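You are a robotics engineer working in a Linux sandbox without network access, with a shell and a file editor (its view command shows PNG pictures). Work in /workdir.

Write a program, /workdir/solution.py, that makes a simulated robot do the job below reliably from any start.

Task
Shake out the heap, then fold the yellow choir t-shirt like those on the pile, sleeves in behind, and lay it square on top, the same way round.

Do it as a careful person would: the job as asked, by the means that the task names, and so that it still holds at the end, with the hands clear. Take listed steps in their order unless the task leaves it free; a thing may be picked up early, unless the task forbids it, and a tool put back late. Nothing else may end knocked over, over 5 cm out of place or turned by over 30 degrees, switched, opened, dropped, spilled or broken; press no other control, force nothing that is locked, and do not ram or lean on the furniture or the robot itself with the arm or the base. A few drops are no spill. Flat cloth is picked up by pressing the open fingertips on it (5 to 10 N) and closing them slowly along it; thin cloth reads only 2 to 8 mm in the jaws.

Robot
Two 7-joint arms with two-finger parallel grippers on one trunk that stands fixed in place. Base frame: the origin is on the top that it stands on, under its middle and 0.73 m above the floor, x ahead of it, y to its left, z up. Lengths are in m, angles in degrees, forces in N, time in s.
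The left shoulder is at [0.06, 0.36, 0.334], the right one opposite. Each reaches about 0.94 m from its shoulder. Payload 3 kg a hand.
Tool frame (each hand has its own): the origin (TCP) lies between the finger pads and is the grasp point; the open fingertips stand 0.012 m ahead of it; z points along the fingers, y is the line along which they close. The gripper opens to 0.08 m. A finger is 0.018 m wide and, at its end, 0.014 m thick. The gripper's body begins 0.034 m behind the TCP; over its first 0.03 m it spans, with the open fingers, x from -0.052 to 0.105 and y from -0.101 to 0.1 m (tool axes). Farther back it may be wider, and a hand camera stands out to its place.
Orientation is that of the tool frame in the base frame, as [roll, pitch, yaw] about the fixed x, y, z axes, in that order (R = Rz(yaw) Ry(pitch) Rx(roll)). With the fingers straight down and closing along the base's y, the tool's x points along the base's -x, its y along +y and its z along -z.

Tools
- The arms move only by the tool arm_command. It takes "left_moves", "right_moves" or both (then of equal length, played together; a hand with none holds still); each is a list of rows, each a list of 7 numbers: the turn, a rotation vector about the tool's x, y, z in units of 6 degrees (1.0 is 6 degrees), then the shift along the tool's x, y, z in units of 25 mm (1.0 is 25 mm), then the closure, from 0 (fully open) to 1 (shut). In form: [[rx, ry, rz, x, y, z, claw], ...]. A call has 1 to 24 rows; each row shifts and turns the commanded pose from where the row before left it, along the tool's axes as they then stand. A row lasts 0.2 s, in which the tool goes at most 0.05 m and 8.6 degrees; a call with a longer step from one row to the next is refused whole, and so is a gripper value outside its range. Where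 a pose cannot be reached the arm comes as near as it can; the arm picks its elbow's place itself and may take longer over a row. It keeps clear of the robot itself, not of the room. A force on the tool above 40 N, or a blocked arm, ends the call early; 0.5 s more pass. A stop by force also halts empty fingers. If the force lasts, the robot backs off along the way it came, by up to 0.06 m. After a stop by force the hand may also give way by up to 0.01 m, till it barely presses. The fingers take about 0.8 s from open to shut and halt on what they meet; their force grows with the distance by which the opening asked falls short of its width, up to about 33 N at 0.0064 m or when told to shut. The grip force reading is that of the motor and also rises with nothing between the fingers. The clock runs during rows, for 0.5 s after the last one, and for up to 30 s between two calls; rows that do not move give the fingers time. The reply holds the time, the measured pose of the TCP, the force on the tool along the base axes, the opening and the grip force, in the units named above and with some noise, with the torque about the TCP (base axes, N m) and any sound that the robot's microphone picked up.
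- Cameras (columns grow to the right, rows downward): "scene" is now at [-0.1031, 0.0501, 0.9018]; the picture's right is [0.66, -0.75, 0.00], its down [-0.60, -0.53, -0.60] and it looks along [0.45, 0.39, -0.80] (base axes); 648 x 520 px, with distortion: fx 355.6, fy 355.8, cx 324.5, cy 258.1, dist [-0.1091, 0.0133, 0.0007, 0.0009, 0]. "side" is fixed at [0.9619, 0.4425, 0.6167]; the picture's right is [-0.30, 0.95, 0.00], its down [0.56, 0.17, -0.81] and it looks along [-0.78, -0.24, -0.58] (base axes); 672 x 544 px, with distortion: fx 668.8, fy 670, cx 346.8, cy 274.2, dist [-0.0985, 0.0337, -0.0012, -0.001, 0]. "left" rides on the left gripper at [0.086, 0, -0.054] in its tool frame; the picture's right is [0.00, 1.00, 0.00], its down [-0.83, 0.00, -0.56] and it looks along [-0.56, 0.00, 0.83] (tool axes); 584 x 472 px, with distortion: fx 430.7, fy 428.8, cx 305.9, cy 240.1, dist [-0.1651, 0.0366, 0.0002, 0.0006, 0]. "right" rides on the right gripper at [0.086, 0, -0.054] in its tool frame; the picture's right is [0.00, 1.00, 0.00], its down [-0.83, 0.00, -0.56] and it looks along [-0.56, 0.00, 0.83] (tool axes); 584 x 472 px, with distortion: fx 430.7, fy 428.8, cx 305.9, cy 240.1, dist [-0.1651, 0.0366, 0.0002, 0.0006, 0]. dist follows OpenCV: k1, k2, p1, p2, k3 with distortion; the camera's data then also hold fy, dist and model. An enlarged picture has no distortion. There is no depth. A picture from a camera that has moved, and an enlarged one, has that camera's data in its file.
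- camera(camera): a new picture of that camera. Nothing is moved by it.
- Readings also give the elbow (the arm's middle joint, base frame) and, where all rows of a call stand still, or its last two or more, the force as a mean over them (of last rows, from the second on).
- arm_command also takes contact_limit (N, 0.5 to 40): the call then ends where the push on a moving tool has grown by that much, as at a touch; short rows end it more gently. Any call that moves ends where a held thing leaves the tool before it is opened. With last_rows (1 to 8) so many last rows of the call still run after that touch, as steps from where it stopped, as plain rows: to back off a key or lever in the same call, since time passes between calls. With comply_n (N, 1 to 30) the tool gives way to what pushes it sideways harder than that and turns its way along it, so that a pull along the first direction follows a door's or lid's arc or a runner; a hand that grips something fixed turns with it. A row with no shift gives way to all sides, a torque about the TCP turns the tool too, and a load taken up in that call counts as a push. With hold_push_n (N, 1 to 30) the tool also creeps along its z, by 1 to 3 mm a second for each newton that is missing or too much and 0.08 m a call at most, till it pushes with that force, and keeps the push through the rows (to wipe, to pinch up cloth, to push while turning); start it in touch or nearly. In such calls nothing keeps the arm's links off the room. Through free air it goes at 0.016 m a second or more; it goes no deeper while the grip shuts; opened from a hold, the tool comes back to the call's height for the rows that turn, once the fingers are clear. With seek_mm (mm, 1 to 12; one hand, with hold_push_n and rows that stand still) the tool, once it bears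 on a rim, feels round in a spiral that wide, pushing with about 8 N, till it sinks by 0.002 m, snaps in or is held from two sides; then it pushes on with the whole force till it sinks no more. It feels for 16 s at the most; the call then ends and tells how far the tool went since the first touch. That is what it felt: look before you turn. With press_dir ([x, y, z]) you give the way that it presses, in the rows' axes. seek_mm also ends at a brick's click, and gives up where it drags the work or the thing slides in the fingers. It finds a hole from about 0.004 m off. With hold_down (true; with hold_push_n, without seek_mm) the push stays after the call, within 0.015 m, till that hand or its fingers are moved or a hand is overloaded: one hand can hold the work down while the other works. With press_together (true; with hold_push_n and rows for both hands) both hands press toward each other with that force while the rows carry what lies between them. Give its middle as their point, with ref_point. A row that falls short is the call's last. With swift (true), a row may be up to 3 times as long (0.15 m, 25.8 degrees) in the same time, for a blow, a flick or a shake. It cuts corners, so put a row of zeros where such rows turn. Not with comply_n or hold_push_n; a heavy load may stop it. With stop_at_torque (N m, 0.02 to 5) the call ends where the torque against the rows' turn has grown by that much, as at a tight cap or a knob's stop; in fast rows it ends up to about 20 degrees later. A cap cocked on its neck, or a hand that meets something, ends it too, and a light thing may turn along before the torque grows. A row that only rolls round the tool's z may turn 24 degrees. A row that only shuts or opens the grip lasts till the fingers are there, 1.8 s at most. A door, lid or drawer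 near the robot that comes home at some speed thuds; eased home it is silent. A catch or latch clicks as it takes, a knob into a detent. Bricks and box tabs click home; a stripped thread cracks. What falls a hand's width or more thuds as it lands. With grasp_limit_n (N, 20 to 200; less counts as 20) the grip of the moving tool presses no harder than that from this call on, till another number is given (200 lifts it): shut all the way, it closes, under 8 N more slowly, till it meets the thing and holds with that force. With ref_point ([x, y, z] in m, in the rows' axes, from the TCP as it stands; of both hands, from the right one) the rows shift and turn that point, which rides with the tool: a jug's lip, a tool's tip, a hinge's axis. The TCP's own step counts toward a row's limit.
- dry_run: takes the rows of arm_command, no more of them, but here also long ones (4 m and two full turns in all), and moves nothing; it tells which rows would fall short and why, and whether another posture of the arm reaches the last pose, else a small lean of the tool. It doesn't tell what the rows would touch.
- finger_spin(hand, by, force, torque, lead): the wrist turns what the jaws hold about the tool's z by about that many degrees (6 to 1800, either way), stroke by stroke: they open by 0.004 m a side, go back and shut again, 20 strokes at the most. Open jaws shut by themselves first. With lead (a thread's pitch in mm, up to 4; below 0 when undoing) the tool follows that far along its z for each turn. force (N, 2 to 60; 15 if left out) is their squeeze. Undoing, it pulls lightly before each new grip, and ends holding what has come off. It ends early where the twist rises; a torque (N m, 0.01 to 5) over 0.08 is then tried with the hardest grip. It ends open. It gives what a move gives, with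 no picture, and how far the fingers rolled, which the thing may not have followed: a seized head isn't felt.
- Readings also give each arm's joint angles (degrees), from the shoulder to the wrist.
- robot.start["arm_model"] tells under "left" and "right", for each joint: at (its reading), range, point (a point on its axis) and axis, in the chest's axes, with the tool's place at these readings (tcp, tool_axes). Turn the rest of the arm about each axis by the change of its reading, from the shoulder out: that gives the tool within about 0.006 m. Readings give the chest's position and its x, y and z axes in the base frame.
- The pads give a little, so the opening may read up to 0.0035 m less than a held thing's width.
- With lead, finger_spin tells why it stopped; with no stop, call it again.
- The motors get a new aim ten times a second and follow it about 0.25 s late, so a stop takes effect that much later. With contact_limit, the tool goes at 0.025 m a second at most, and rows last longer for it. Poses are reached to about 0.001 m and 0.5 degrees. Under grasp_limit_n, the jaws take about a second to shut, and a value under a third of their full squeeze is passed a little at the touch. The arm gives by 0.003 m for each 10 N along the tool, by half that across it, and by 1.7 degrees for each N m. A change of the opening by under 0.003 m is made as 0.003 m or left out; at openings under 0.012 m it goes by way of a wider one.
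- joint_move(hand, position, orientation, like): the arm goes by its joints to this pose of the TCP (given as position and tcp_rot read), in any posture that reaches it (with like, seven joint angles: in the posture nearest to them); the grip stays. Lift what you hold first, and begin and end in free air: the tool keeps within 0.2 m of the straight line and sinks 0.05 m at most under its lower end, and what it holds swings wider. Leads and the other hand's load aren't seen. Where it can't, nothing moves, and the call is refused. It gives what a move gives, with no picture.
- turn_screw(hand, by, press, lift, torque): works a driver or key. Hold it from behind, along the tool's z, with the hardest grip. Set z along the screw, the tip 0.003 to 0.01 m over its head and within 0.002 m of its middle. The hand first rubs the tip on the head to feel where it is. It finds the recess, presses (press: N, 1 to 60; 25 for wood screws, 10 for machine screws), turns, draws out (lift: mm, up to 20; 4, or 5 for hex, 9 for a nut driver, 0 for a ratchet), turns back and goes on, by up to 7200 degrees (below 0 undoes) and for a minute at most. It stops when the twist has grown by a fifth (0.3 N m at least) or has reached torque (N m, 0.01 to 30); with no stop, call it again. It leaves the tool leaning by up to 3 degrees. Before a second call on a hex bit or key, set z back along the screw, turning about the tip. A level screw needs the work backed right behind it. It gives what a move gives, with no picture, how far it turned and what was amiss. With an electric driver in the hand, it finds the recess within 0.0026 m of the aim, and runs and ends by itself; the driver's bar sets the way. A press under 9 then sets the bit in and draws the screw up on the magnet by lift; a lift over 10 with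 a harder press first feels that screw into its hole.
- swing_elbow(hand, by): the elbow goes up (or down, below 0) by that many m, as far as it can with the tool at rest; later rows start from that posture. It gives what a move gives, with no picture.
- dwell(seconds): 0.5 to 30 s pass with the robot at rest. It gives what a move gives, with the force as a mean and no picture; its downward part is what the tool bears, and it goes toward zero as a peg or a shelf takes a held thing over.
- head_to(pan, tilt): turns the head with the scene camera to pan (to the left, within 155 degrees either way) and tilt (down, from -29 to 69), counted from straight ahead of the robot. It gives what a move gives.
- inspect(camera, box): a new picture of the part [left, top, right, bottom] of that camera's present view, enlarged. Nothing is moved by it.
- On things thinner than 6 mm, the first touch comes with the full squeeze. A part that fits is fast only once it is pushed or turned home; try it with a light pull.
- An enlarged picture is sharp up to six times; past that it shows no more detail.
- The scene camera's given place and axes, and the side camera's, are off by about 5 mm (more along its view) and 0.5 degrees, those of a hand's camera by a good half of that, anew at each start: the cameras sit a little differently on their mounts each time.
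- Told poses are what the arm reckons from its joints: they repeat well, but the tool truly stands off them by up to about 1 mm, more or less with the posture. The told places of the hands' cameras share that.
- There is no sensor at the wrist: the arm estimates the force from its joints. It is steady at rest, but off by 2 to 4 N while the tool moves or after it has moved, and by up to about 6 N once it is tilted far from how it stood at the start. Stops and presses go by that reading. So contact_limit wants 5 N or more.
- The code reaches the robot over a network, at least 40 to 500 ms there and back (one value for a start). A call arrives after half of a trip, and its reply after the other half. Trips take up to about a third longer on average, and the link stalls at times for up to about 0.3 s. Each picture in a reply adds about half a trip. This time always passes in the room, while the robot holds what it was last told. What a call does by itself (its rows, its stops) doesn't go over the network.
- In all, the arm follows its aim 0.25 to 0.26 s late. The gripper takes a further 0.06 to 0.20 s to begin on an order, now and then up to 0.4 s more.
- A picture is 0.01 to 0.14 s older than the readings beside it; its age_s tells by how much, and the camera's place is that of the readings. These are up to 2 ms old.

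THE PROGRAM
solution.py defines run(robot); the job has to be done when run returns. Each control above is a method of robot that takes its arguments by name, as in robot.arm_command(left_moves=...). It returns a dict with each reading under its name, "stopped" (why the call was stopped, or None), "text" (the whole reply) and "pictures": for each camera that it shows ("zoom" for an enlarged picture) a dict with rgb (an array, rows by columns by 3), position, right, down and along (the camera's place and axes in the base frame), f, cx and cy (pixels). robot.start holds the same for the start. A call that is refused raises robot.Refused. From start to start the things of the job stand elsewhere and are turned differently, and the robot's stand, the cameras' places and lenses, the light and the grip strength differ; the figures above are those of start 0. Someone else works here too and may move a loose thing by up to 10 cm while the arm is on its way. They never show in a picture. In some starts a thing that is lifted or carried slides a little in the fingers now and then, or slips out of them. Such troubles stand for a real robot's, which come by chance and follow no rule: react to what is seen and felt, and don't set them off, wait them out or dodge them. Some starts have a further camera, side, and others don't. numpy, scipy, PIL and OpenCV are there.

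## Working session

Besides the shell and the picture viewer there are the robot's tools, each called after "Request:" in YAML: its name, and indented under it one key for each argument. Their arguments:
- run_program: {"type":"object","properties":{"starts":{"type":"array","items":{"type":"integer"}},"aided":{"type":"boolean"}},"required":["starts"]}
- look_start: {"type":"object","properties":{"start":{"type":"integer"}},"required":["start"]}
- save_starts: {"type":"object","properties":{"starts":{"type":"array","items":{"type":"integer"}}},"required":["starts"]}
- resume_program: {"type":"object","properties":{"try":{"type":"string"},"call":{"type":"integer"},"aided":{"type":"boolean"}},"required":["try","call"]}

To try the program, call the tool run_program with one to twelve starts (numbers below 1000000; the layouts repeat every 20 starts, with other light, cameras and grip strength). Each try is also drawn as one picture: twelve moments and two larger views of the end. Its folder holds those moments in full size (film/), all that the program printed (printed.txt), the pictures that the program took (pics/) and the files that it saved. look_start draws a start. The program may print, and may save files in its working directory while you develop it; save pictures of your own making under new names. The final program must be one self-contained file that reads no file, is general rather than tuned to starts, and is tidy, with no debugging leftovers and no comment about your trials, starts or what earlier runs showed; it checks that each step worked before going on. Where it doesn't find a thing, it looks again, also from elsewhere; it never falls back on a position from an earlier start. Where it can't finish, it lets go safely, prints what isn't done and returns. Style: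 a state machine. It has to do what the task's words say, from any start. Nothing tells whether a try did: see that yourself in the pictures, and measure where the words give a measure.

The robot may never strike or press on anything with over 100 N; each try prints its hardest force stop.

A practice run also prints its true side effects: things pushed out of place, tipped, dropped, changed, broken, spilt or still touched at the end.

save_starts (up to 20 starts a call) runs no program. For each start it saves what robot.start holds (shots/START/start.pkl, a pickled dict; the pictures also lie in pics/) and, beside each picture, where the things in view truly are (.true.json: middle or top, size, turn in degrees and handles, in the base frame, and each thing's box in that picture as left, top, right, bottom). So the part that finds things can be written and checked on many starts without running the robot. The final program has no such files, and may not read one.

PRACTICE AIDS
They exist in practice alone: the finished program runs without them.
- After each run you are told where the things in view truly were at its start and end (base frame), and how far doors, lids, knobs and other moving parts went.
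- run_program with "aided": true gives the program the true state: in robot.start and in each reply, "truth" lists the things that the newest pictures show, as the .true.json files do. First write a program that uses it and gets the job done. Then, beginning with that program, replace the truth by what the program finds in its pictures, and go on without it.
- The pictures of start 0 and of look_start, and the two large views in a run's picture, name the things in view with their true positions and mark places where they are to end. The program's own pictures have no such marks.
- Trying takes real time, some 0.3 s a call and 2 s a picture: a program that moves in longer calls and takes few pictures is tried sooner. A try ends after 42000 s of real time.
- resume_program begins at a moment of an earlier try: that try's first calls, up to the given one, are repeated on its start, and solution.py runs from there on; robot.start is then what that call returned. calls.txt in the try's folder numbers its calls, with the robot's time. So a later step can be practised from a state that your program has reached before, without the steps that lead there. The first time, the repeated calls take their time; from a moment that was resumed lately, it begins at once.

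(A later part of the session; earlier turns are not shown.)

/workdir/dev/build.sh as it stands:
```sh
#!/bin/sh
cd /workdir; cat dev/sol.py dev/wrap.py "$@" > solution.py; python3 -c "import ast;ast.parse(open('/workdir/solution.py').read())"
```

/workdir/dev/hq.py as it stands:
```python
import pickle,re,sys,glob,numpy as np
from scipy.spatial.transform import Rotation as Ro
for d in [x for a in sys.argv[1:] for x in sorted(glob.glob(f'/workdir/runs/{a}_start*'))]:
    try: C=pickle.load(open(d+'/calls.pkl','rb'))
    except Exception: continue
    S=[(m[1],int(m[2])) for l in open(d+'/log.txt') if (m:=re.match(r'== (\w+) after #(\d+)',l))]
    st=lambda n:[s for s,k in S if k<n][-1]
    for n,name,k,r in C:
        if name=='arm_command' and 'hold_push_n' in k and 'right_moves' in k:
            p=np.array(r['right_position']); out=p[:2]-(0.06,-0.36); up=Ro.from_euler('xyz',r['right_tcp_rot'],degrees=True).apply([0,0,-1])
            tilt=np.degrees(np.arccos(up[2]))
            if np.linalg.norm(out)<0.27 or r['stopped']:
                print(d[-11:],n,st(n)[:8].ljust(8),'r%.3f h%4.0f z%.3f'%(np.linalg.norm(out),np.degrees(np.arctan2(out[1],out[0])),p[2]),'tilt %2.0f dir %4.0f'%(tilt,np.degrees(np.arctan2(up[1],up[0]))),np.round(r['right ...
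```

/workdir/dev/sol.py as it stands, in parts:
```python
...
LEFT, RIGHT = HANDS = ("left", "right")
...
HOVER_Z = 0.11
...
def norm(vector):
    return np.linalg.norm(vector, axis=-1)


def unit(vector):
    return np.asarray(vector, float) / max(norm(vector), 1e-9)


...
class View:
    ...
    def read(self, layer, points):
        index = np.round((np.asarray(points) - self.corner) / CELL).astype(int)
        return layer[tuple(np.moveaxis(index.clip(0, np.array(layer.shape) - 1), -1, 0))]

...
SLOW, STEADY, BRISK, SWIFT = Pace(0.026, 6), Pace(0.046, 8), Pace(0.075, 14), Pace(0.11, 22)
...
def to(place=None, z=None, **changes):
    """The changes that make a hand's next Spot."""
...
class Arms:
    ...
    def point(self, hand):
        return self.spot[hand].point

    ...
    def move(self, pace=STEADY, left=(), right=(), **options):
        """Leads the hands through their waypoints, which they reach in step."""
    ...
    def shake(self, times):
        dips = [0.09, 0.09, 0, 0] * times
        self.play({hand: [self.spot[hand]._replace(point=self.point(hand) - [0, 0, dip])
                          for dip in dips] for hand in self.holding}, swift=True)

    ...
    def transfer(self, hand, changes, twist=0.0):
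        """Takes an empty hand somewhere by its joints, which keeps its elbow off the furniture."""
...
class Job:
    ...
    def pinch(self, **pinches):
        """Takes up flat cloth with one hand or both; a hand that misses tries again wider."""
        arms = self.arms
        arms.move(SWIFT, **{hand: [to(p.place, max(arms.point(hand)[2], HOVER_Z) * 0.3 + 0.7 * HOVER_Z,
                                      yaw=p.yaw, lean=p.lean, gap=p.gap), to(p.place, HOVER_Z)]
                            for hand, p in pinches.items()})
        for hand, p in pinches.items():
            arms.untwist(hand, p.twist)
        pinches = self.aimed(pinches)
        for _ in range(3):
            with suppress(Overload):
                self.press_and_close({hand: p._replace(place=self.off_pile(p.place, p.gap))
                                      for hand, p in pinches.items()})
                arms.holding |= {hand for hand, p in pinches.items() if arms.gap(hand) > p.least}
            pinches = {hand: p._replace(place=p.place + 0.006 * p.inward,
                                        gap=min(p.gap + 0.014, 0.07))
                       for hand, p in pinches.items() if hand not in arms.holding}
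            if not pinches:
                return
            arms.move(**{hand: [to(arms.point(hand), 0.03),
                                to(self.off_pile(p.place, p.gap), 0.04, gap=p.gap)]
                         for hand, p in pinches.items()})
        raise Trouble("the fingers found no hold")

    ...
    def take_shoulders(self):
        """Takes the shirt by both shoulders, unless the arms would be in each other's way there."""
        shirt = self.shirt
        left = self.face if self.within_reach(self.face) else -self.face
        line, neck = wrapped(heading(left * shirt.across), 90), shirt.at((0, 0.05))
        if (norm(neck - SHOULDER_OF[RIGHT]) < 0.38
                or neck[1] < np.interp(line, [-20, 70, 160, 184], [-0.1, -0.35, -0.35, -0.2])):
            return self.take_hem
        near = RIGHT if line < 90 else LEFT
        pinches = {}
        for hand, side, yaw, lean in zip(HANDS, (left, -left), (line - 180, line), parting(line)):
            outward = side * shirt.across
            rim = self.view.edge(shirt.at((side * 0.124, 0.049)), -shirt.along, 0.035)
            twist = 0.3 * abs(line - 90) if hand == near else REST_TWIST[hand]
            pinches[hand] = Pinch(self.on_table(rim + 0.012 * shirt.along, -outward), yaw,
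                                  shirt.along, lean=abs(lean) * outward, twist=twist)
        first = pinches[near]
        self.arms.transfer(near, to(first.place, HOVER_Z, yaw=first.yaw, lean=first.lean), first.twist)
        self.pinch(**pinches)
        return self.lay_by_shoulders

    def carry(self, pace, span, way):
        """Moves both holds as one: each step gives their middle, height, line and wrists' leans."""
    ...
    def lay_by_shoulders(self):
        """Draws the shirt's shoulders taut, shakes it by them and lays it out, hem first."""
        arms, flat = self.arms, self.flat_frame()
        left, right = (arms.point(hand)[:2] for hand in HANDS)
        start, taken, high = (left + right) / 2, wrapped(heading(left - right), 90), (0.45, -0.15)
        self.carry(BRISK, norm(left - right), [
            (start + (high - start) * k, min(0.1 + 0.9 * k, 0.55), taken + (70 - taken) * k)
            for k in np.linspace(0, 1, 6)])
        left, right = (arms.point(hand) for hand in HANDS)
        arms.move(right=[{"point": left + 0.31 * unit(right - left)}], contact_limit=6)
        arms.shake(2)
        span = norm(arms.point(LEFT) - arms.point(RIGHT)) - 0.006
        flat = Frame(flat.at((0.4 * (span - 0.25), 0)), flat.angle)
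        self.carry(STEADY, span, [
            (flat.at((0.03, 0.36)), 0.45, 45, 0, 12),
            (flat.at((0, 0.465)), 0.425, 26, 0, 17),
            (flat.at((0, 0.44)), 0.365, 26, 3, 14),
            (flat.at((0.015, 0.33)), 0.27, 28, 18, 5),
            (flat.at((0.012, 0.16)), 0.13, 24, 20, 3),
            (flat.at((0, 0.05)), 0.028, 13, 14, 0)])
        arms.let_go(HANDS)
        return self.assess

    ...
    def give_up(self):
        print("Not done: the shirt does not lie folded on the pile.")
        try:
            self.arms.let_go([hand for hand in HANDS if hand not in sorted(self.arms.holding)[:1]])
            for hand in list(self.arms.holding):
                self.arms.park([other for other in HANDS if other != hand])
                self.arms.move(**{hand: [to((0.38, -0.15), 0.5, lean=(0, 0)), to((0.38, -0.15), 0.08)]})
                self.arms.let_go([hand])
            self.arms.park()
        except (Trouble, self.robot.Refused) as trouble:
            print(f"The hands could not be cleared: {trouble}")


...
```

```bash
cd /workdir; python - <<'E'
s=open('dev/sol.py').read()
def rep(a,b,n=1):
    global s
    assert s.count(a)==n,(a,s.count(a)); s=s.replace(a,b)
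rep('''        arms.move(right=[{"point": left + 0.31 * unit(right - left)}], contact_limit=6)
        arms.shake(2)
        span = norm(arms.point(LEFT) - arms.point(RIGHT)) - 0.006
''','''        arms.move(right=[{"point": left + 0.32 * unit(right - left)}], contact_limit=6)
        span = max(norm(left - arms.point(RIGHT)) - 0.03, norm(left - right) + 0.002)
        self.carry(STEADY, span, [(high, 0.55, 70)])
        arms.shake(2)
''')
rep('''        arms.move(SWIFT, **{hand: [to(p.place, max(arms.point(hand)[2], HOVER_Z) * 0.3 + 0.7 * HOVER_Z,
''','''        arms.move(SWIFT, **{hand: [to(p.place, HOVER_Z + 0.3 * max(arms.point(hand)[2] - HOVER_Z, 0),
''')
rep('''        first = pinches[near]
        self.arms.transfer(near, to(first.place, HOVER_Z, yaw=first.yaw, lean=first.lean), first.twist)
''','''        first = pinches[near]
        self.arms.transfer(near, to(first.place, HOVER_Z, yaw=first.yaw, lean=first.lean),
                           first.twist)
''')
rep('''                self.arms.move(**{hand: [to((0.38, -0.15), 0.5, lean=(0, 0)), to((0.38, -0.15), 0.08)]})
''','''                self.arms.move(**{hand: [to((0.38, -0.15), z, lean=(0, 0)) for z in (0.5, 0.08)]})
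''')
open('dev/sol.py','w').write(s)
E
python dev/keval.py "[5,7,13,16,0]" Al,Aflat,Afarl 2>&1 | cut -c1-190; dev/build.sh; cp dev/sol.py dev/sol_022.py; sed -n '/def lay_by_shoulders/,/def lies_flat/p' dev/sol.py
```

```text
 5 Al        meet  137@13(5,6) own   60@5  wall   53@0  shelf  205@7  err  213@5  rate   27@16 l3   18@5  r3   56@0  q4  170@5  jm 0
 5 Aflatt    meet   48@5 (5,6) own   76@5  wall  207@5  shelf  251@5  err   26@5  rate   46@0  l3   32@16 r3   24@0  q4  169@5  jm 10
 5 Aflatl    meet   23@5 (5,6) own   77@5  wall   38@5  shelf  105@5  err    0@5  rate   34@16 l3  -14@5  r3  -36@5  q4  169@5  jm 0
 5 Aflatp    meet   86@5 (5,6) own  122@5  wall  133@7  shelf  177@5  err    0@5  rate   18@5  l3    4@5  r3   -5@5  q4  168@5  jm 10
 5 Afarl     meet  137@13(5,6) own   60@5  wall   53@0  shelf  205@7  err  213@5  rate   27@16 l3   18@5  r3   56@0  q4  170@5  jm 0
    def lay_by_shoulders(self):
        """Draws the shirt's shoulders taut, shakes it by them and lays it out, hem first."""
        arms, flat = self.arms, self.flat_frame()
        left, right = (arms.point(hand)[:2] for hand in HANDS)
        start, taken, high = (left + right) / 2, wrapped(heading(left - right), 90), (0.45, -0.15)
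        self.carry(BRISK, norm(left - right), [
            (start + (high - start) * k, min(0.1 + 0.9 * k, 0.55), taken + (70 - taken) * k)
            for k in np.linspace(0, 1, 6)])
        left, right = (arms.point(hand) for hand in HANDS)
        arms.move(right=[{"point": left + 0.32 * unit(right - left)}], contact_limit=6)
        span = max(norm(left - arms.point(RIGHT)) - 0.03, norm(left - right) + 0.002)
        self.carry(STEADY, span, [(high, 0.55, 70)])
        arms.shake(2)
        flat = Frame(flat.at((0.4 * (span - 0.25), 0)), flat.angle)
        self.carry(STEADY, span, [
            (flat.at((0.03, 0.36)), 0.45, 45, 0, 12),
            (flat.at((0, 0.465)), 0.425, 26, 0, 17),
            (flat.at((0, 0.44)), 0.365, 26, 3, 14),
            (flat.at((0.015, 0.33)), 0.27, 28, 18, 5),
            (flat.at((0.012, 0.16)), 0.13, 24, 20, 3),
            (flat.at((0, 0.05)), 0.028, 13, 14, 0)])
        arms.let_go(HANDS)
        return self.assess

    def assess(self):
        """Looks at the shirt on the table and chooses how to go on."""
        self.arms.park()
        if not self.look():
            return self.search
        view = self.view
        self.lays += 1
        if view.area < 0.04:
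            return self.take_heap
        yoke = self.fit_shirt()
        if yoke < np.interp(view.area, [0.075, 0.085, 0.1, 0.11], [1, 0.75, 0.75, 0.55]):
            return self.take_hem if view.area > 0.055 else self.take_heap
        shirt, flat = self.shirt, self.flat_frame()
        if (yoke < 0.75 or abs(wrapped(shirt.angle - flat.angle)) > 25
                or norm(shirt.at(SHIRT.middle) - flat.at(SHIRT.middle)) > 0.12
                or self.seen(-0.11, 0.07, 0.4, 0.5, band=0.035) < 0.75):
            return self.take_shoulders if self.lays < 4 else self.take_hem
        near_seam, far_seam = (view.seam(shirt, side) > SEAM for side in (-1, 1))
        far_side_out = self.seen(0, 0.2, 0.225, 0.25, band=0.035) > 0.7
        if (self.print_up and far_side_out and not (near_seam or far_seam)
                and self.lies_flat() and self.has_room()):
            return self.halve
        far_sleeve_out = view.read(view.cloth, shirt.at((0.175, 0.13)))
        if self.lays < 6 and (far_sleeve_out or far_side_out and not far_seam):
            return self.take_side
        return self.take_hem

    def lies_flat(self):
```

```bash
cd /workdir; python dev/keval.py "[5,7,13,16]" A 2>&1 | cut -c1-150 | awk '{print $2,$4,$11,$12,$13,$14}' | tr '\n' ';'
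```

```text
At 99@5 215@16 err 0@16 rate;Al 44@16(5,6) err 0@5 rate 30@7;Ap 92@5 189@5 err 0@5 rate;A2t 95@13(6,5) err 0@7 rate 11@13;A2l 36@16(5,6) err 0@5 rate 25@13;A2p 80@5 190@5 err 0@13 rate;Aupt 93@5 211@16 err 0@7 rate;Aupl 37@16(5,6) err 0@5 rate 33@16;Aupp 81@5 190@5 err 0@7 rate;Aflatt 51@5 209@16 err 0@7 rate;Aflatl 24@5 105@5 err 0@5 rate;Aflatp 89@5 177@5 err 0@5 rate;Aflipt 36@5 209@16 err 0@16 rate;Aflipl 25@5 108@5 err 0@5 rate;Aflipp 89@5 178@5 err 0@5 rate;ACt 80@13(5,5) err 0@5 rate 20@13;ACl 46@16(5,6) err 0@13 rate 39@16;ACp 95@5 209@16 err 0@13 rate;Afart 67@5 216@16 err 0@7 rate;Afarl 49@16(5,6) err 0@5 rate 24@5;Afarp 99@5 188@5 err 0@16 rate;Aneart 9000@5 9000@5 err 0@5 rate;Anearl 137@13(5,6) err 213@5 rate 27@16;Anearp 183@5 192@13 err 63@5 rate;
```

Request:
run_program:
  starts: [21,23,26,28,31,34,35,37,45,47,50,56]

```text
start 21: the program ran to its end; ended at 175 s after 97 calls; force stops 0; side effects: none; picture: runs/022_start21/film.png
truly, at the start (base frame, m): yellow choir t-shirt middle [0.422, 0.481, 0.03], its own corners (two of the hem, then the upper outer ends) [[0.432, 0.513, 0.002], [0.444, 0.454, 0.002], [0.433, 0.37, 0.001], [0.372, 0.517, 0.001]], the middle of its top edge [0.415, 0.463, 0.052], 20% lying open; folded choir t-shirt middle [0.349, 0.22, 0.037], turned 98.0 degrees; folded choir t-shirt middle [0.346, 0.213, 0.016], turned 96.0 degrees; shirt board middle [0.349, 0.218, 0.003], turned 97.0 degrees
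truly, at the end (base frame, m): yellow choir t-shirt middle [0.362, 0.21, 0.059], its own corners (two of the hem, then the upper outer ends) [[0.279, 0.211, 0.049], [0.264, 0.245, 0.054], [0.359, 0.168, 0.049], [0.318, 0.225, 0.066]], the middle of its top edge [0.244, 0.212, 0.051], 28% lying open; folded choir t-shirt middle [0.349, 0.22, 0.037], turned 98.0 degrees; folded choir t-shirt middle [0.346, 0.213, 0.016], turned 96.0 degrees; shirt board middle [0.349, 0.218, 0.003], turned 97.0 degrees
truly, parts that move: brown master box left back ear turns from 90 (shut) to 0 (open) degrees: 0 at the start, 0 to 0 on the way, 0 at the end
Done: the shirt lies folded on the pile.

start 23: the program ran to its end; ended at 776 s after 458 calls; force stops 3, the hardest at 50 N; side effects: none; picture: runs/022_start23/film.png
truly, at the start (base frame, m): yellow choir t-shirt middle [0.42, 0.464, 0.033], its own corners (two of the hem, then the upper outer ends) [[0.485, 0.467, 0.002], [0.429, 0.469, 0.001], [0.392, 0.562, 0.001], [0.477, 0.387, 0.006]], the middle of its top edge [0.338, 0.47, 0.002], 20% lying open; folded choir t-shirt middle [0.376, 0.177, 0.037], turned 94.0 degrees; folded choir t-shirt middle [0.372, 0.174, 0.016], turned 92.0 degrees; shirt board middle [0.376, 0.176, 0.003], turned 93.0 degrees
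truly, at the end (base frame, m): yellow choir t-shirt middle [0.389, 0.176, 0.06], its own corners (two of the hem, then the upper outer ends) [[0.323, 0.195, 0.051], [0.29, 0.237, 0.049], [0.387, 0.154, 0.049], [0.343, 0.209, 0.056]], the middle of its top edge [0.265, 0.172, 0.052], 29% lying open; folded choir t-shirt middle [0.376, 0.177, 0.037], turned 94.0 degrees; folded choir t-shirt middle [0.372, 0.174, 0.016], turned 92.0 degrees; shirt board middle [0.376, 0.176, 0.003], turned 93.0 degrees
take_shoulders: the fingers found no hold
Done: the shirt lies folded on the pile.

start 26: the program ran to its end; ended at 207 s after 126 calls; force stops 0; side effects: none; picture: runs/022_start26/film.png
truly, at the start (base frame, m): yellow choir t-shirt middle [0.43, 0.476, 0.033], its own corners (two of the hem, then the upper outer ends) [[0.364, 0.473, 0.002], [0.42, 0.471, 0.001], [0.458, 0.378, 0.001], [0.372, 0.554, 0.006]], the middle of its top edge [0.512, 0.47, 0.002], 20% lying open; folded choir t-shirt middle [0.358, 0.227, 0.037], turned 100.0 degrees; folded choir t-shirt middle [0.355, 0.22, 0.016], turned 98.0 degrees; shirt board middle [0.359, 0.226, 0.003], turned 99.0 degrees
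truly, at the end (base frame, m): yellow choir t-shirt middle [0.371, 0.225, 0.061], its own corners (two of the hem, then the upper outer ends) [[0.284, 0.179, 0.049], [0.289, 0.221, 0.049], [0.329, 0.183, 0.048], [0.355, 0.25, 0.059]], the middle of its top edge [0.261, 0.197, 0.049], 28% lying open; folded choir t-shirt middle [0.358, 0.227, 0.037], turned 100.0 degrees; folded choir t-shirt middle [0.355, 0.22, 0.016], turned 98.0 degrees; shirt board middle [0.359, 0.226, 0.003], turned 99.0 degrees
Done: the shirt lies folded on the pile.

start 28: the program ran to its end; ended at 908 s after 501 calls; force stops 12, the hardest at 79 N; side effects: none; picture: runs/022_start28/film.png
truly, at the start (base frame, m): yellow choir t-shirt middle [0.42, 0.464, 0.033], its own corners (two of the hem, then the upper outer ends) [[0.485, 0.467, 0.002], [0.429, 0.469, 0.001], [0.392, 0.562, 0.001], [0.477, 0.387, 0.006]], the middle of its top edge [0.338, 0.47, 0.002], 20% lying open; folded choir t-shirt middle [0.335, 0.221, 0.037], turned 98.0 degrees; folded choir t-shirt middle [0.332, 0.214, 0.016], turned 97.0 degrees; shirt board middle [0.336, 0.22, 0.003], turned 98.0 degrees
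truly, at the end (base frame, m): yellow choir t-shirt middle [0.35, 0.216, 0.062], its own corners (two of the hem, then the upper outer ends) [[0.262, 0.174, 0.052], [0.259, 0.243, 0.051], [0.301, 0.178, 0.049], [0.338, 0.246, 0.066]], the middle of its top edge [0.24, 0.193, 0.049], 27% lying open; folded choir t-shirt middle [0.335, 0.221, 0.037], turned 98.0 degrees; folded choir t-shirt middle [0.332, 0.214, 0.016], turned 97.0 degrees; shirt board middle [0.336, 0.22, 0.003], turned 98.0 degrees
take_shoulders: the fingers found no hold
halve: stopped in row 1 (right hand): the force on the tool passed its limit at 50 N (the readings are from after the stop); the commanded pose is now the measured one
take_shoulders: the fingers found no hold
hang: stopped in row 1 (right hand): the force on the tool passed its limit at 48 N (the readings are from after the stop); the commanded pose is now the measured one
Not done: the shirt does not lie folded on the pile.

start 31: the program ran to its end; ended at 545 s after 318 calls; force stops 0; side effects: none; picture: runs/022_start31/film.png
truly, at the start (base frame, m): yellow choir t-shirt middle [0.422, 0.481, 0.03], its own corners (two of the hem, then the upper outer ends) [[0.432, 0.513, 0.002], [0.444, 0.454, 0.002], [0.433, 0.37, 0.001], [0.372, 0.517, 0.001]], the middle of its top edge [0.415, 0.463, 0.052], 20% lying open; folded choir t-shirt middle [0.342, 0.219, 0.037], turned 96.0 degrees; folded choir t-shirt middle [0.338, 0.214, 0.016], turned 95.0 degrees; shirt board middle [0.342, 0.218, 0.003], turned 95.0 degrees
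truly, at the end (base frame, m): yellow choir t-shirt middle [0.351, 0.215, 0.06], its own corners (two of the hem, then the upper outer ends) [[0.264, 0.176, 0.058], [0.264, 0.255, 0.052], [0.315, 0.18, 0.049], [0.335, 0.227, 0.069]], the middle of its top edge [0.243, 0.19, 0.056], 28% lying open; folded choir t-shirt middle [0.342, 0.219, 0.037], turned 96.0 degrees; folded choir t-shirt middle [0.338, 0.214, 0.016], turned 95.0 degrees; shirt board middle [0.342, 0.218, 0.003], turned 95.0 degrees
truly, parts that move: brown master box left back ear turns from 90 (shut) to 0 (open) degrees: 0 at the start, 0 to 0 on the way, 0 at the end
take_shoulders: the fingers found no hold
Done: the shirt lies folded on the pile.

start 34: the program ran to its end; ended at 227 s after 126 calls; force stops 0; side effects: none; picture: runs/022_start34/film.png
truly, at the start (base frame, m): yellow choir t-shirt middle [0.43, 0.476, 0.033], its own corners (two of the hem, then the upper outer ends) [[0.365, 0.473, 0.002], [0.42, 0.471, 0.001], [0.458, 0.378, 0.001], [0.373, 0.554, 0.006]], the middle of its top edge [0.512, 0.47, 0.002], 20% lying open; folded choir t-shirt middle [0.34, 0.219, 0.037], turned 80.0 degrees; folded choir t-shirt middle [0.339, 0.224, 0.016], turned 79.0 degrees; shirt board middle [0.34, 0.217, 0.003], turned 80.0 degrees
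truly, at the end (base frame, m): yellow choir t-shirt middle [0.348, 0.209, 0.061], its own corners (two of the hem, then the upper outer ends) [[0.258, 0.19, 0.055], [0.262, 0.254, 0.049], [0.292, 0.175, 0.048], [0.334, 0.242, 0.058]], the middle of its top edge [0.24, 0.233, 0.049], 28% lying open; folded choir t-shirt middle [0.34, 0.219, 0.037], turned 80.0 degrees; folded choir t-shirt middle [0.339, 0.224, 0.016], turned 79.0 degrees; shirt board middle [0.34, 0.217, 0.003], turned 80.0 degrees
Done: the shirt lies folded on the pile.

start 35: the program ran to its end; ended at 585 s after 315 calls; force stops 0; side effects: none; picture: runs/022_start35/film.png
truly, at the start (base frame, m): yellow choir t-shirt middle [0.43, 0.476, 0.033], its own corners (two of the hem, then the upper outer ends) [[0.364, 0.473, 0.002], [0.42, 0.471, 0.001], [0.458, 0.378, 0.001], [0.372, 0.554, 0.006]], the middle of its top edge [0.512, 0.47, 0.002], 20% lying open; folded choir t-shirt middle [0.324, 0.203, 0.037], turned 103.0 degrees; folded choir t-shirt middle [0.321, 0.196, 0.016], turned 102.0 degrees; shirt board middle [0.324, 0.202, 0.003], turned 103.0 degrees
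truly, at the end (base frame, m): yellow choir t-shirt middle [0.332, 0.202, 0.06], its own corners (two of the hem, then the upper outer ends) [[0.248, 0.177, 0.054], [0.227, 0.228, 0.049], [0.311, 0.158, 0.049], [0.292, 0.222, 0.055]], the middle of its top edge [0.223, 0.175, 0.052], 28% lying open; folded choir t-shirt middle [0.324, 0.203, 0.037], turned 103.0 degrees; folded choir t-shirt middle [0.321, 0.196, 0.016], turned 102.0 degrees; shirt board middle [0.324, 0.202, 0.003], turned 103.0 degrees
Done: the shirt lies folded on the pile.

start 37: the program ran to its end; ended at 920 s after 550 calls; force stops 9, the hardest at 69 N; side effects: none; picture: runs/022_start37/film.png
truly, at the start (base frame, m): yellow choir t-shirt middle [0.422, 0.481, 0.03], its own corners (two of the hem, then the upper outer ends) [[0.432, 0.513, 0.002], [0.444, 0.454, 0.002], [0.433, 0.37, 0.001], [0.372, 0.517, 0.001]], the middle of its top edge [0.415, 0.463, 0.052], 20% lying open; folded choir t-shirt middle [0.336, 0.208, 0.037], turned 77.0 degrees; folded choir t-shirt middle [0.335, 0.211, 0.016], turned 76.0 degrees; shirt board middle [0.336, 0.206, 0.003], turned 77.0 degrees
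truly, at the end (base frame, m): yellow choir t-shirt middle [0.373, -0.165, 0.037], its own corners (two of the hem, then the upper outer ends) [[0.325, -0.141, 0.002], [0.409, -0.177, 0.001], [0.433, -0.116, 0.038], [0.342, -0.139, 0.018]], the middle of its top edge [0.355, -0.106, 0.017], 16% lying open; folded choir t-shirt middle [0.336, 0.208, 0.037], turned 77.0 degrees; folded choir t-shirt middle [0.335, 0.211, 0.016], turned 76.0 degrees; shirt board middle [0.336, 0.206, 0.003], turned 77.0 degrees
halve: stopped in row 1 (right hand): the force on the tool passed its limit at 54 N (the readings are from after the stop); the commanded pose is now the measured one
halve: stopped in row 1 (right hand): the force on the tool passed its limit at 50 N (the readings are from after the stop); the commanded pose is now the measured one
halve: stopped in row 2 (right hand): the force on the tool passed its limit at 51 N (the readings are from after the stop); the commanded pose is now the measured one
take_hem: the fingers found no hold
Not done: the shirt does not lie folded on the pile.

start 45: the program ran to its end; ended at 302 s after 174 calls; force stops 0; side effects: none; picture: runs/022_start45/film.png
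truly, at the start (base frame, m): yellow choir t-shirt middle [0.428, 0.459, 0.03], its own corners (two of the hem, then the upper outer ends) [[0.417, 0.428, 0.002], [0.406, 0.486, 0.002], [0.417, 0.571, 0.001], [0.477, 0.424, 0.001]], the middle of its top edge [0.434, 0.477, 0.051], 19% lying open; folded choir t-shirt middle [0.333, 0.164, 0.037], turned 68.0 degrees; folded choir t-shirt middle [0.333, 0.161, 0.016], turned 67.0 degrees; shirt board middle [0.333, 0.163, 0.003], turned 67.0 degrees
truly, at the end (base frame, m): yellow choir t-shirt middle [0.342, 0.154, 0.06], its own corners (two of the hem, then the upper outer ends) [[0.248, 0.18, 0.052], [0.278, 0.226, 0.052], [0.28, 0.149, 0.048], [0.327, 0.168, 0.067]], the middle of its top edge [0.24, 0.189, 0.055], 28% lying open; folded choir t-shirt middle [0.333, 0.164, 0.037], turned 68.0 degrees; folded choir t-shirt middle [0.333, 0.161, 0.016], turned 67.0 degrees; shirt board middle [0.333, 0.163, 0.003], turned 67.0 degrees
Done: the shirt lies folded on the pile.

start 47: the program ran to its end; ended at 681 s after 381 calls; force stops 0; side effects: none; picture: runs/022_start47/film.png
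truly, at the start (base frame, m): yellow choir t-shirt middle [0.428, 0.459, 0.03], its own corners (two of the hem, then the upper outer ends) [[0.418, 0.428, 0.002], [0.406, 0.486, 0.002], [0.417, 0.57, 0.001], [0.477, 0.423, 0.001]], the middle of its top edge [0.435, 0.477, 0.051], 19% lying open; folded choir t-shirt middle [0.328, 0.174, 0.037], turned 108.0 degrees; folded choir t-shirt middle [0.327, 0.171, 0.016], turned 107.0 degrees; shirt board middle [0.329, 0.173, 0.003], turned 108.0 degrees
truly, at the end (base frame, m): yellow choir t-shirt middle [0.343, 0.177, 0.061], its own corners (two of the hem, then the upper outer ends) [[0.276, 0.138, 0.049], [0.26, 0.195, 0.053], [0.304, 0.142, 0.05], [0.309, 0.2, 0.066]], the middle of its top edge [0.241, 0.129, 0.05], 28% lying open; folded choir t-shirt middle [0.328, 0.175, 0.037], turned 109.0 degrees; folded choir t-shirt middle [0.327, 0.171, 0.016], turned 107.0 degrees; shirt board middle [0.329, 0.173, 0.003], turned 108.0 degrees
spread: the shirt slipped out of the fingers
Done: the shirt lies folded on the pile.

start 50: the program ran to its end; ended at 293 s after 151 calls; force stops 4, the hardest at 65 N; side effects: none; picture: runs/022_start50/film.png
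truly, at the start (base frame, m): yellow choir t-shirt middle [0.43, 0.476, 0.033], its own corners (two of the hem, then the upper outer ends) [[0.364, 0.473, 0.002], [0.42, 0.471, 0.001], [0.458, 0.378, 0.001], [0.372, 0.554, 0.006]], the middle of its top edge [0.512, 0.47, 0.002], 20% lying open; folded choir t-shirt middle [0.298, 0.225, 0.037], turned 93.0 degrees; folded choir t-shirt middle [0.294, 0.222, 0.016], turned 92.0 degrees; shirt board middle [0.298, 0.224, 0.003], turned 92.0 degrees
truly, at the end (base frame, m): yellow choir t-shirt middle [0.31, 0.217, 0.06], its own corners (two of the hem, then the upper outer ends) [[0.232, 0.211, 0.049], [0.216, 0.251, 0.049], [0.278, 0.172, 0.049], [0.276, 0.228, 0.062]], the middle of its top edge [0.196, 0.215, 0.049], 28% lying open; folded choir t-shirt middle [0.298, 0.225, 0.037], turned 93.0 degrees; folded choir t-shirt middle [0.294, 0.222, 0.016], turned 92.0 degrees; shirt board middle [0.298, 0.224, 0.003], turned 92.0 degrees
halve: the fingers found no hold
Done: the shirt lies folded on the pile.

start 56: the program ran to its end; ended at 916 s after 528 calls; force stops 23, the hardest at 82 N; side effects: none; picture: runs/022_start56/film.png
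truly, at the start (base frame, m): yellow choir t-shirt middle [0.43, 0.476, 0.033], its own corners (two of the hem, then the upper outer ends) [[0.364, 0.473, 0.002], [0.42, 0.471, 0.001], [0.458, 0.378, 0.001], [0.372, 0.554, 0.006]], the middle of its top edge [0.512, 0.47, 0.002], 20% lying open; folded choir t-shirt middle [0.326, 0.176, 0.037], turned 78.0 degrees; folded choir t-shirt middle [0.325, 0.18, 0.016], turned 77.0 degrees
truly, at the end (base frame, m): yellow choir t-shirt middle [0.349, -0.213, 0.006], its own corners (two of the hem, then the upper outer ends) [[0.263, -0.441, 0.002], [0.51, -0.398, 0.012], [0.379, -0.102, 0.001], [0.122, -0.177, 0.008]], the middle of its top edge [0.324, -0.034, 0.009], 81% lying open; folded choir t-shirt middle [0.326, 0.176, 0.037], turned 78.0 degrees; folded choir t-shirt middle [0.325, 0.18, 0.016], turned 77.0 degrees; shirt board middle [0.326, 0.175, 0.003], turned 78.0 degrees
take_hem: the fingers found no hold
take_shoulders: the fingers found no hold
take_shoulders: the fingers found no hold
spread: the shirt slipped out of the fingers
take_hem: the fingers found no hold
halve: the fingers found no hold
take_shoulders: the fingers found no hold
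Not done: the shirt does not lie folded on the pile.
```

```bash
cd /workdir; python dev/hq.py 022 | cut -c1-175 | sed 's/stopped in row/ROW/; s/(right hand): the force.*//'; grep -h "passed its limit" runs/022*/log.txt | grep -c "left hand"
```

```text
022_start21 67 halve    r0.220 h  37 z0.018 tilt 28 dir   18 [36, 13, -1, 166, 18, 29, 0] g3.1 [-0.3, 0.3, 11.7] 
022_start23 194 take_hem r0.298 h -18 z0.016 tilt  8 dir  -20 [-20, 15, 2, 166, -1, 8, 4] g2.6 [0.0, 0.9, 3.4] ROW 8 
022_start23 256 halve    r0.215 h  31 z0.017 tilt 30 dir   19 [27, 13, 2, 166, 9, 31, 1] g2.2 [-0.1, -0.6, 4.7] 
022_start23 339 take_hem r0.279 h -13 z0.016 tilt 12 dir  -18 [-20, 14, 6, 166, -3, 12, 6] g2.6 [-0.7, 1.3, 2.0] ROW 9 
022_start23 342 take_hem r0.282 h -12 z0.016 tilt 12 dir  -19 [-20, 14, 6, 166, -2, 12, 6] g23.0 [0.9, -0.5, 2.5] ROW 6 
022_start23 422 halve    r0.226 h  34 z0.017 tilt 27 dir   19 [33, 13, 0, 166, 14, 28, 1] g2.6 [0.9, -0.3, 4.0] 
022_start26 96 halve    r0.239 h  34 z0.018 tilt 25 dir   21 [29, 13, 3, 165, 9, 27, 3] g4.8 [1.2, 0.5, 3.5] 
022_start28 47 take_sho r0.366 h  -5 z0.015 tilt  0 dir  -48 [-7, 20, 1, 158, -5, 2, -70] g2.6 [0.1, 0.3, 0.9] ROW 9 
022_start28 50 take_sho r0.361 h  -5 z0.015 tilt  1 dir  -21 [-8, 19, 1, 159, -6, 2, -70] g48.5 [-1.1, 0.6, -0.8] ROW 4 
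022_start28 53 take_sho r0.354 h  -5 z0.015 tilt  1 dir   10 [-6, 19, 0, 160, -7, 1, -68] g14.8 [-1.4, 0.4, -0.3] ROW 8 
022_start28 158 take_hem r0.282 h -19 z0.016 tilt 12 dir  -25 [-22, 14, 3, 166, 2, 12, 0] g3.0 [0.3, 0.9, 1.2] ROW 9 
022_start28 161 take_hem r0.283 h -18 z0.017 tilt 12 dir  -24 [-22, 14, 3, 166, 1, 12, 2] g4.4 [1.4, -0.3, 0.1] ROW 10 
022_start28 261 halve    r0.215 h  43 z0.017 tilt 29 dir   17 [39, 13, 1, 167, 23, 29, 1] g1.9 [2.9, -0.7, 33.6] 
022_start28 273 halve    r0.217 h  43 z0.018 tilt 28 dir   15 [43, 12, -2, 167, 26, 28, -2] g5.9 [-1.8, 0.1, 6.9] 
022_start28 326 take_sho r0.349 h  -4 z0.015 tilt  1 dir   -1 [-6, 19, 0, 161, -5, 1, -75] g22.9 [-0.5, -0.4, 2.5] ROW 4 
022_start28 329 take_sho r0.343 h  -4 z0.014 tilt  0 dir  -34 [-6, 19, 0, 162, -6, -1, -74] g19.6 [-1.1, 1.3, 23.4] ROW 6 
022_start28 332 take_sho r0.336 h  -4 z0.015 tilt  0 dir  -49 [-6, 18, 0, 163, -6, -1, -74] g52.5 [-1.0, 0.6, 0.0] ROW 4 
022_start28 345 take_sho r0.359 h  -5 z0.015 tilt  1 dir  -26 [-7, 19, 1, 160, -3, 2, -76] g15.5 [0.4, 1.2, -0.9] ROW 5 
022_start28 348 take_sho r0.352 h  -5 z0.014 tilt  1 dir   -8 [-6, 19, 0, 160, -4, 1, -75] g20.0 [-1.8, 2.7, 5.5] ROW 6 
022_start28 478 halve    r0.219 h  37 z0.017 tilt 29 dir   18 [36, 13, 0, 166, 17, 30, 0] g4.4 [-1.6, -0.6, 11.2] 
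022_start31 288 halve    r0.232 h  36 z0.017 tilt 26 dir   19 [35, 13, 0, 166, 16, 27, 1] g4.4 [-0.5, -0.8, 5.0] 
022_start34 96 halve    r0.231 h  35 z0.017 tilt 27 dir   22 [32, 13, 1, 165, 10, 28, 2] g2.1 [-0.2, -0.4, 13.0] 
022_start35 195 halve    r0.244 h  38 z0.019 tilt 22 dir    9 [38, 12, 0, 166, 27, 24, 1] g1.9 [0.4, -0.8, 5.6] 
022_start35 284 halve    r0.213 h  41 z0.018 tilt 28 dir   16 [36, 12, 2, 168, 22, 28, 1] g3.1 [1.9, 0.4, 3.9] 
022_start37 91 halve    r0.211 h  39 z0.018 tilt 31 dir   21 [39, 13, -1, 166, 16, 32, 0] g4.3 [-0.1, -0.5, 0.6] 
022_start37 212 halve    r0.217 h  44 z0.018 tilt 27 dir   15 [40, 12, 2, 168, 25, 27, 1] g3.9 [-1.4, 0.2, 1.1] ROW 9 
022_start37 238 halve    r0.222 h  40 z0.017 tilt 27 dir   19 [37, 13, 2, 167, 18, 28, 2] g5.1 [-1.0, 1.2, 5.4] 
022_start37 297 take_hem r0.289 h -13 z0.016 tilt 10 dir  -17 [-21, 14, 6, 166, -6, 10, 5] g2.3 [-0.8, 1.7, 4.0] ROW 8 
022_start37 300 take_hem r0.293 h -11 z0.015 tilt 10 dir  -20 [-21, 15, 7, 166, -6, 10, 6] g23.8 [-1.1, 1.6, 3.6] ROW 6 
022_start37 303 take_hem r0.293 h -10 z0.016 tilt  9 dir  -18 [-20, 15, 7, 166, -7, 9, 8] g8.2 [-1.5, 0.4, 1.6] ROW 9 
022_start37 313 take_hem r0.281 h -14 z0.017 tilt 12 dir  -16 [-19, 14, 4, 166, -3, 12, 4] g3.9 [-0.3, 1.0, 0.2] ROW 9 
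022_start37 316 take_hem r0.282 h -12 z0.016 tilt 12 dir  -16 [-18, 14, 4, 166, -3, 12, 5] g23.4 [0.0, 0.9, 1.9] ROW 6 
022_start45 143 halve    r0.193 h  32 z0.017 tilt 34 dir   12 [26, 13, 1, 167, 16, 34, 0] g4.2 [-0.5, -0.3, 6.4] 
022_start47 350 halve    r0.205 h  35 z0.018 tilt 31 dir   12 [32, 13, 0, 167, 20, 31, 0] g2.7 [0.4, -1.6, 6.9] 
022_start50 81 halve    r0.200 h  34 z0.019 tilt 33 dir   13 [2, 14, 24, 167, 3, 32, 10] g5.1 [-0.5, -3.8, 2.3] ROW 9 
022_start50 84 halve    r0.204 h  34 z0.019 tilt 32 dir   13 [2, 14, 24, 167, 2, 31, 11] g4.3 [-1.7, -2.8, 1.6] ROW 10 
022_start50 87 halve    r0.209 h  33 z0.018 tilt 31 dir   13 [1, 14, 24, 167, 2, 30, 10] g4.3 [-1.8, -2.9, 2.8] ROW 12 
022_start50 99 take_sho r0.281 h  55 z0.015 tilt  8 dir   15 [40, 15, 16, 168, 21, 4, 22] g7.4 [-0.9, 0.5, 6.5] ROW 6 
022_start50 120 halve    r0.233 h  43 z0.017 tilt 25 dir   15 [39, 12, 2, 167, 25, 25, 2] g3.9 [-2.5, -2.2, 7.6] 
022_start56 109 take_hem r0.311 h -17 z0.015 tilt  5 dir  -20 [-18, 16, 1, 165, -1, 4, 1] g2.8 [-0.1, 1.7, 3.4] ROW 8 
022_start56 112 take_hem r0.310 h -16 z0.015 tilt  5 dir  -22 [-18, 16, 2, 165, -1, 4, 2] g3.6 [-0.5, 1.9, 1.7] ROW 11 
022_start56 115 take_hem r0.312 h -14 z0.015 tilt  5 dir  -18 [-17, 16, 1, 165, -2, 4, 4] g43.7 [-0.7, 1.2, -1.4] ROW 5 
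022_start56 125 take_hem r0.316 h -19 z0.016 tilt  4 dir  -22 [-21, 16, 1, 165, -2, 3, -2] g7.8 [0.7, 5.0, 0.2] ROW 6 
022_start56 173 halve    r0.213 h  37 z0.017 tilt 30 dir   15 [35, 13, 0, 167, 20, 30, 0] g2.8 [0.3, 0.3, 11.0] 
022_start56 200 hang     r0.426 h  42 z0.015 tilt  0 dir  -73 [22, 25, 13, 147, -32, 10, 50] g2.8 [0.5, 1.1, -0.1] ROW 9 
022_start56 203 hang     r0.426 h  42 z0.014 tilt  1 dir   94 [23, 25, 13, 146, -32, 12, 49] g28.6 [0.5, 0.6, -0.5] ROW 5 
022_start56 232 take_sho r0.371 h -10 z0.015 tilt  1 dir  -42 [-12, 20, 1, 158, -3, 3, -74] g12.9 [-0.2, 2.1, -1.7] ROW 5 
022_start56 235 take_sho r0.365 h -10 z0.015 tilt  1 dir  -14 [-11, 20, 1, 158, -4, 3, -73] g42.3 [-0.6, 1.6, -0.7] ROW 4 
022_start56 238 take_sho r0.357 h  -9 z0.015 tilt  1 dir  -16 [-11, 19, 1, 160, -5, 2, -72] g25.5 [0.2, 0.4, -0.1] ROW 7 
022_start56 250 take_sho r0.390 h -11 z0.014 tilt  1 dir  -50 [-16, 21, 3, 154, -8, 5, -72] g7.0 [0.6, 2.3, 8.3] ROW 6 
022_start56 253 take_sho r0.385 h -11 z0.014 tilt  0 dir  -80 [-16, 21, 2, 155, -9, 4, -71] g21.3 [0.0, 1.1, 2.9] ROW 6 
022_start56 256 take_sho r0.379 h -11 z0.016 tilt  1 dir  -12 [-15, 20, 2, 156, -10, 4, -70] g52.9 [0.4, 2.4, 0.7] ROW 4 
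022_start56 268 take_sho r0.407 h -10 z0.015 tilt  0 dir -152 [-13, 22, 2, 152, -5, 6, -80] g3.1 [1.7, 1.4, -0.1] ROW 9 
022_start56 325 take_hem r0.420 h  46 z0.016 tilt  1 dir   85 [16, 26, 21, 146, -44, 14, 96] g7.0 [2.3, 1.8, 0.7] ROW 5 
022_start56 353 take_hem r0.282 h -21 z0.016 tilt 12 dir  -27 [-24, 14, 3, 166, 2, 12, -1] g15.4 [-2.0, 3.0, 1.4] ROW 5 
022_start56 356 take_hem r0.279 h -19 z0.015 tilt 12 dir  -26 [-24, 14, 4, 166, 2, 12, 1] g38.4 [-0.6, 3.2, 1.8] ROW 4 
022_start56 359 take_hem r0.279 h -18 z0.016 tilt 12 dir  -27 [-24, 14, 5, 166, 3, 12, 1] g61.6 [-0.7, 2.0, -1.0] ROW 5 
022_start56 439 halve    r0.213 h  35 z0.017 tilt 30 dir   17 [29, 13, 3, 166, 14, 31, 2] g2.5 [0.3, 4.6, 1.4] ROW 9 
022_start56 442 halve    r0.219 h  34 z0.018 tilt 29 dir   17 [29, 13, 3, 166, 13, 30, 2] g7.8 [1.7, 3.0, 0.3] ROW 8 
022_start56 445 halve    r0.226 h  34 z0.018 tilt 28 dir   17 [28, 13, 3, 166, 13, 29, 2] g6.7 [0.8, 3.4, 3.3] ROW 10 
022_start56 457 take_sho r0.299 h  56 z0.016 tilt  6 dir   17 [45, 16, 12, 167, 17, 3, 25] g34.4 [0.2, 2.4, -1.7] ROW 3 
022_start56 460 take_sho r0.296 h  55 z0.015 tilt  7 dir   21 [46, 16, 11, 167, 16, 4, 25] g31.6 [0.1, 3.0, 0.1] ROW 5 
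022_start56 463 take_sho r0.292 h  54 z0.015 tilt  8 dir   23 [45, 15, 11, 167, 18, 5, 23] g37.0 [-0.2, 3.0, 3.6] ROW 5 
0
```

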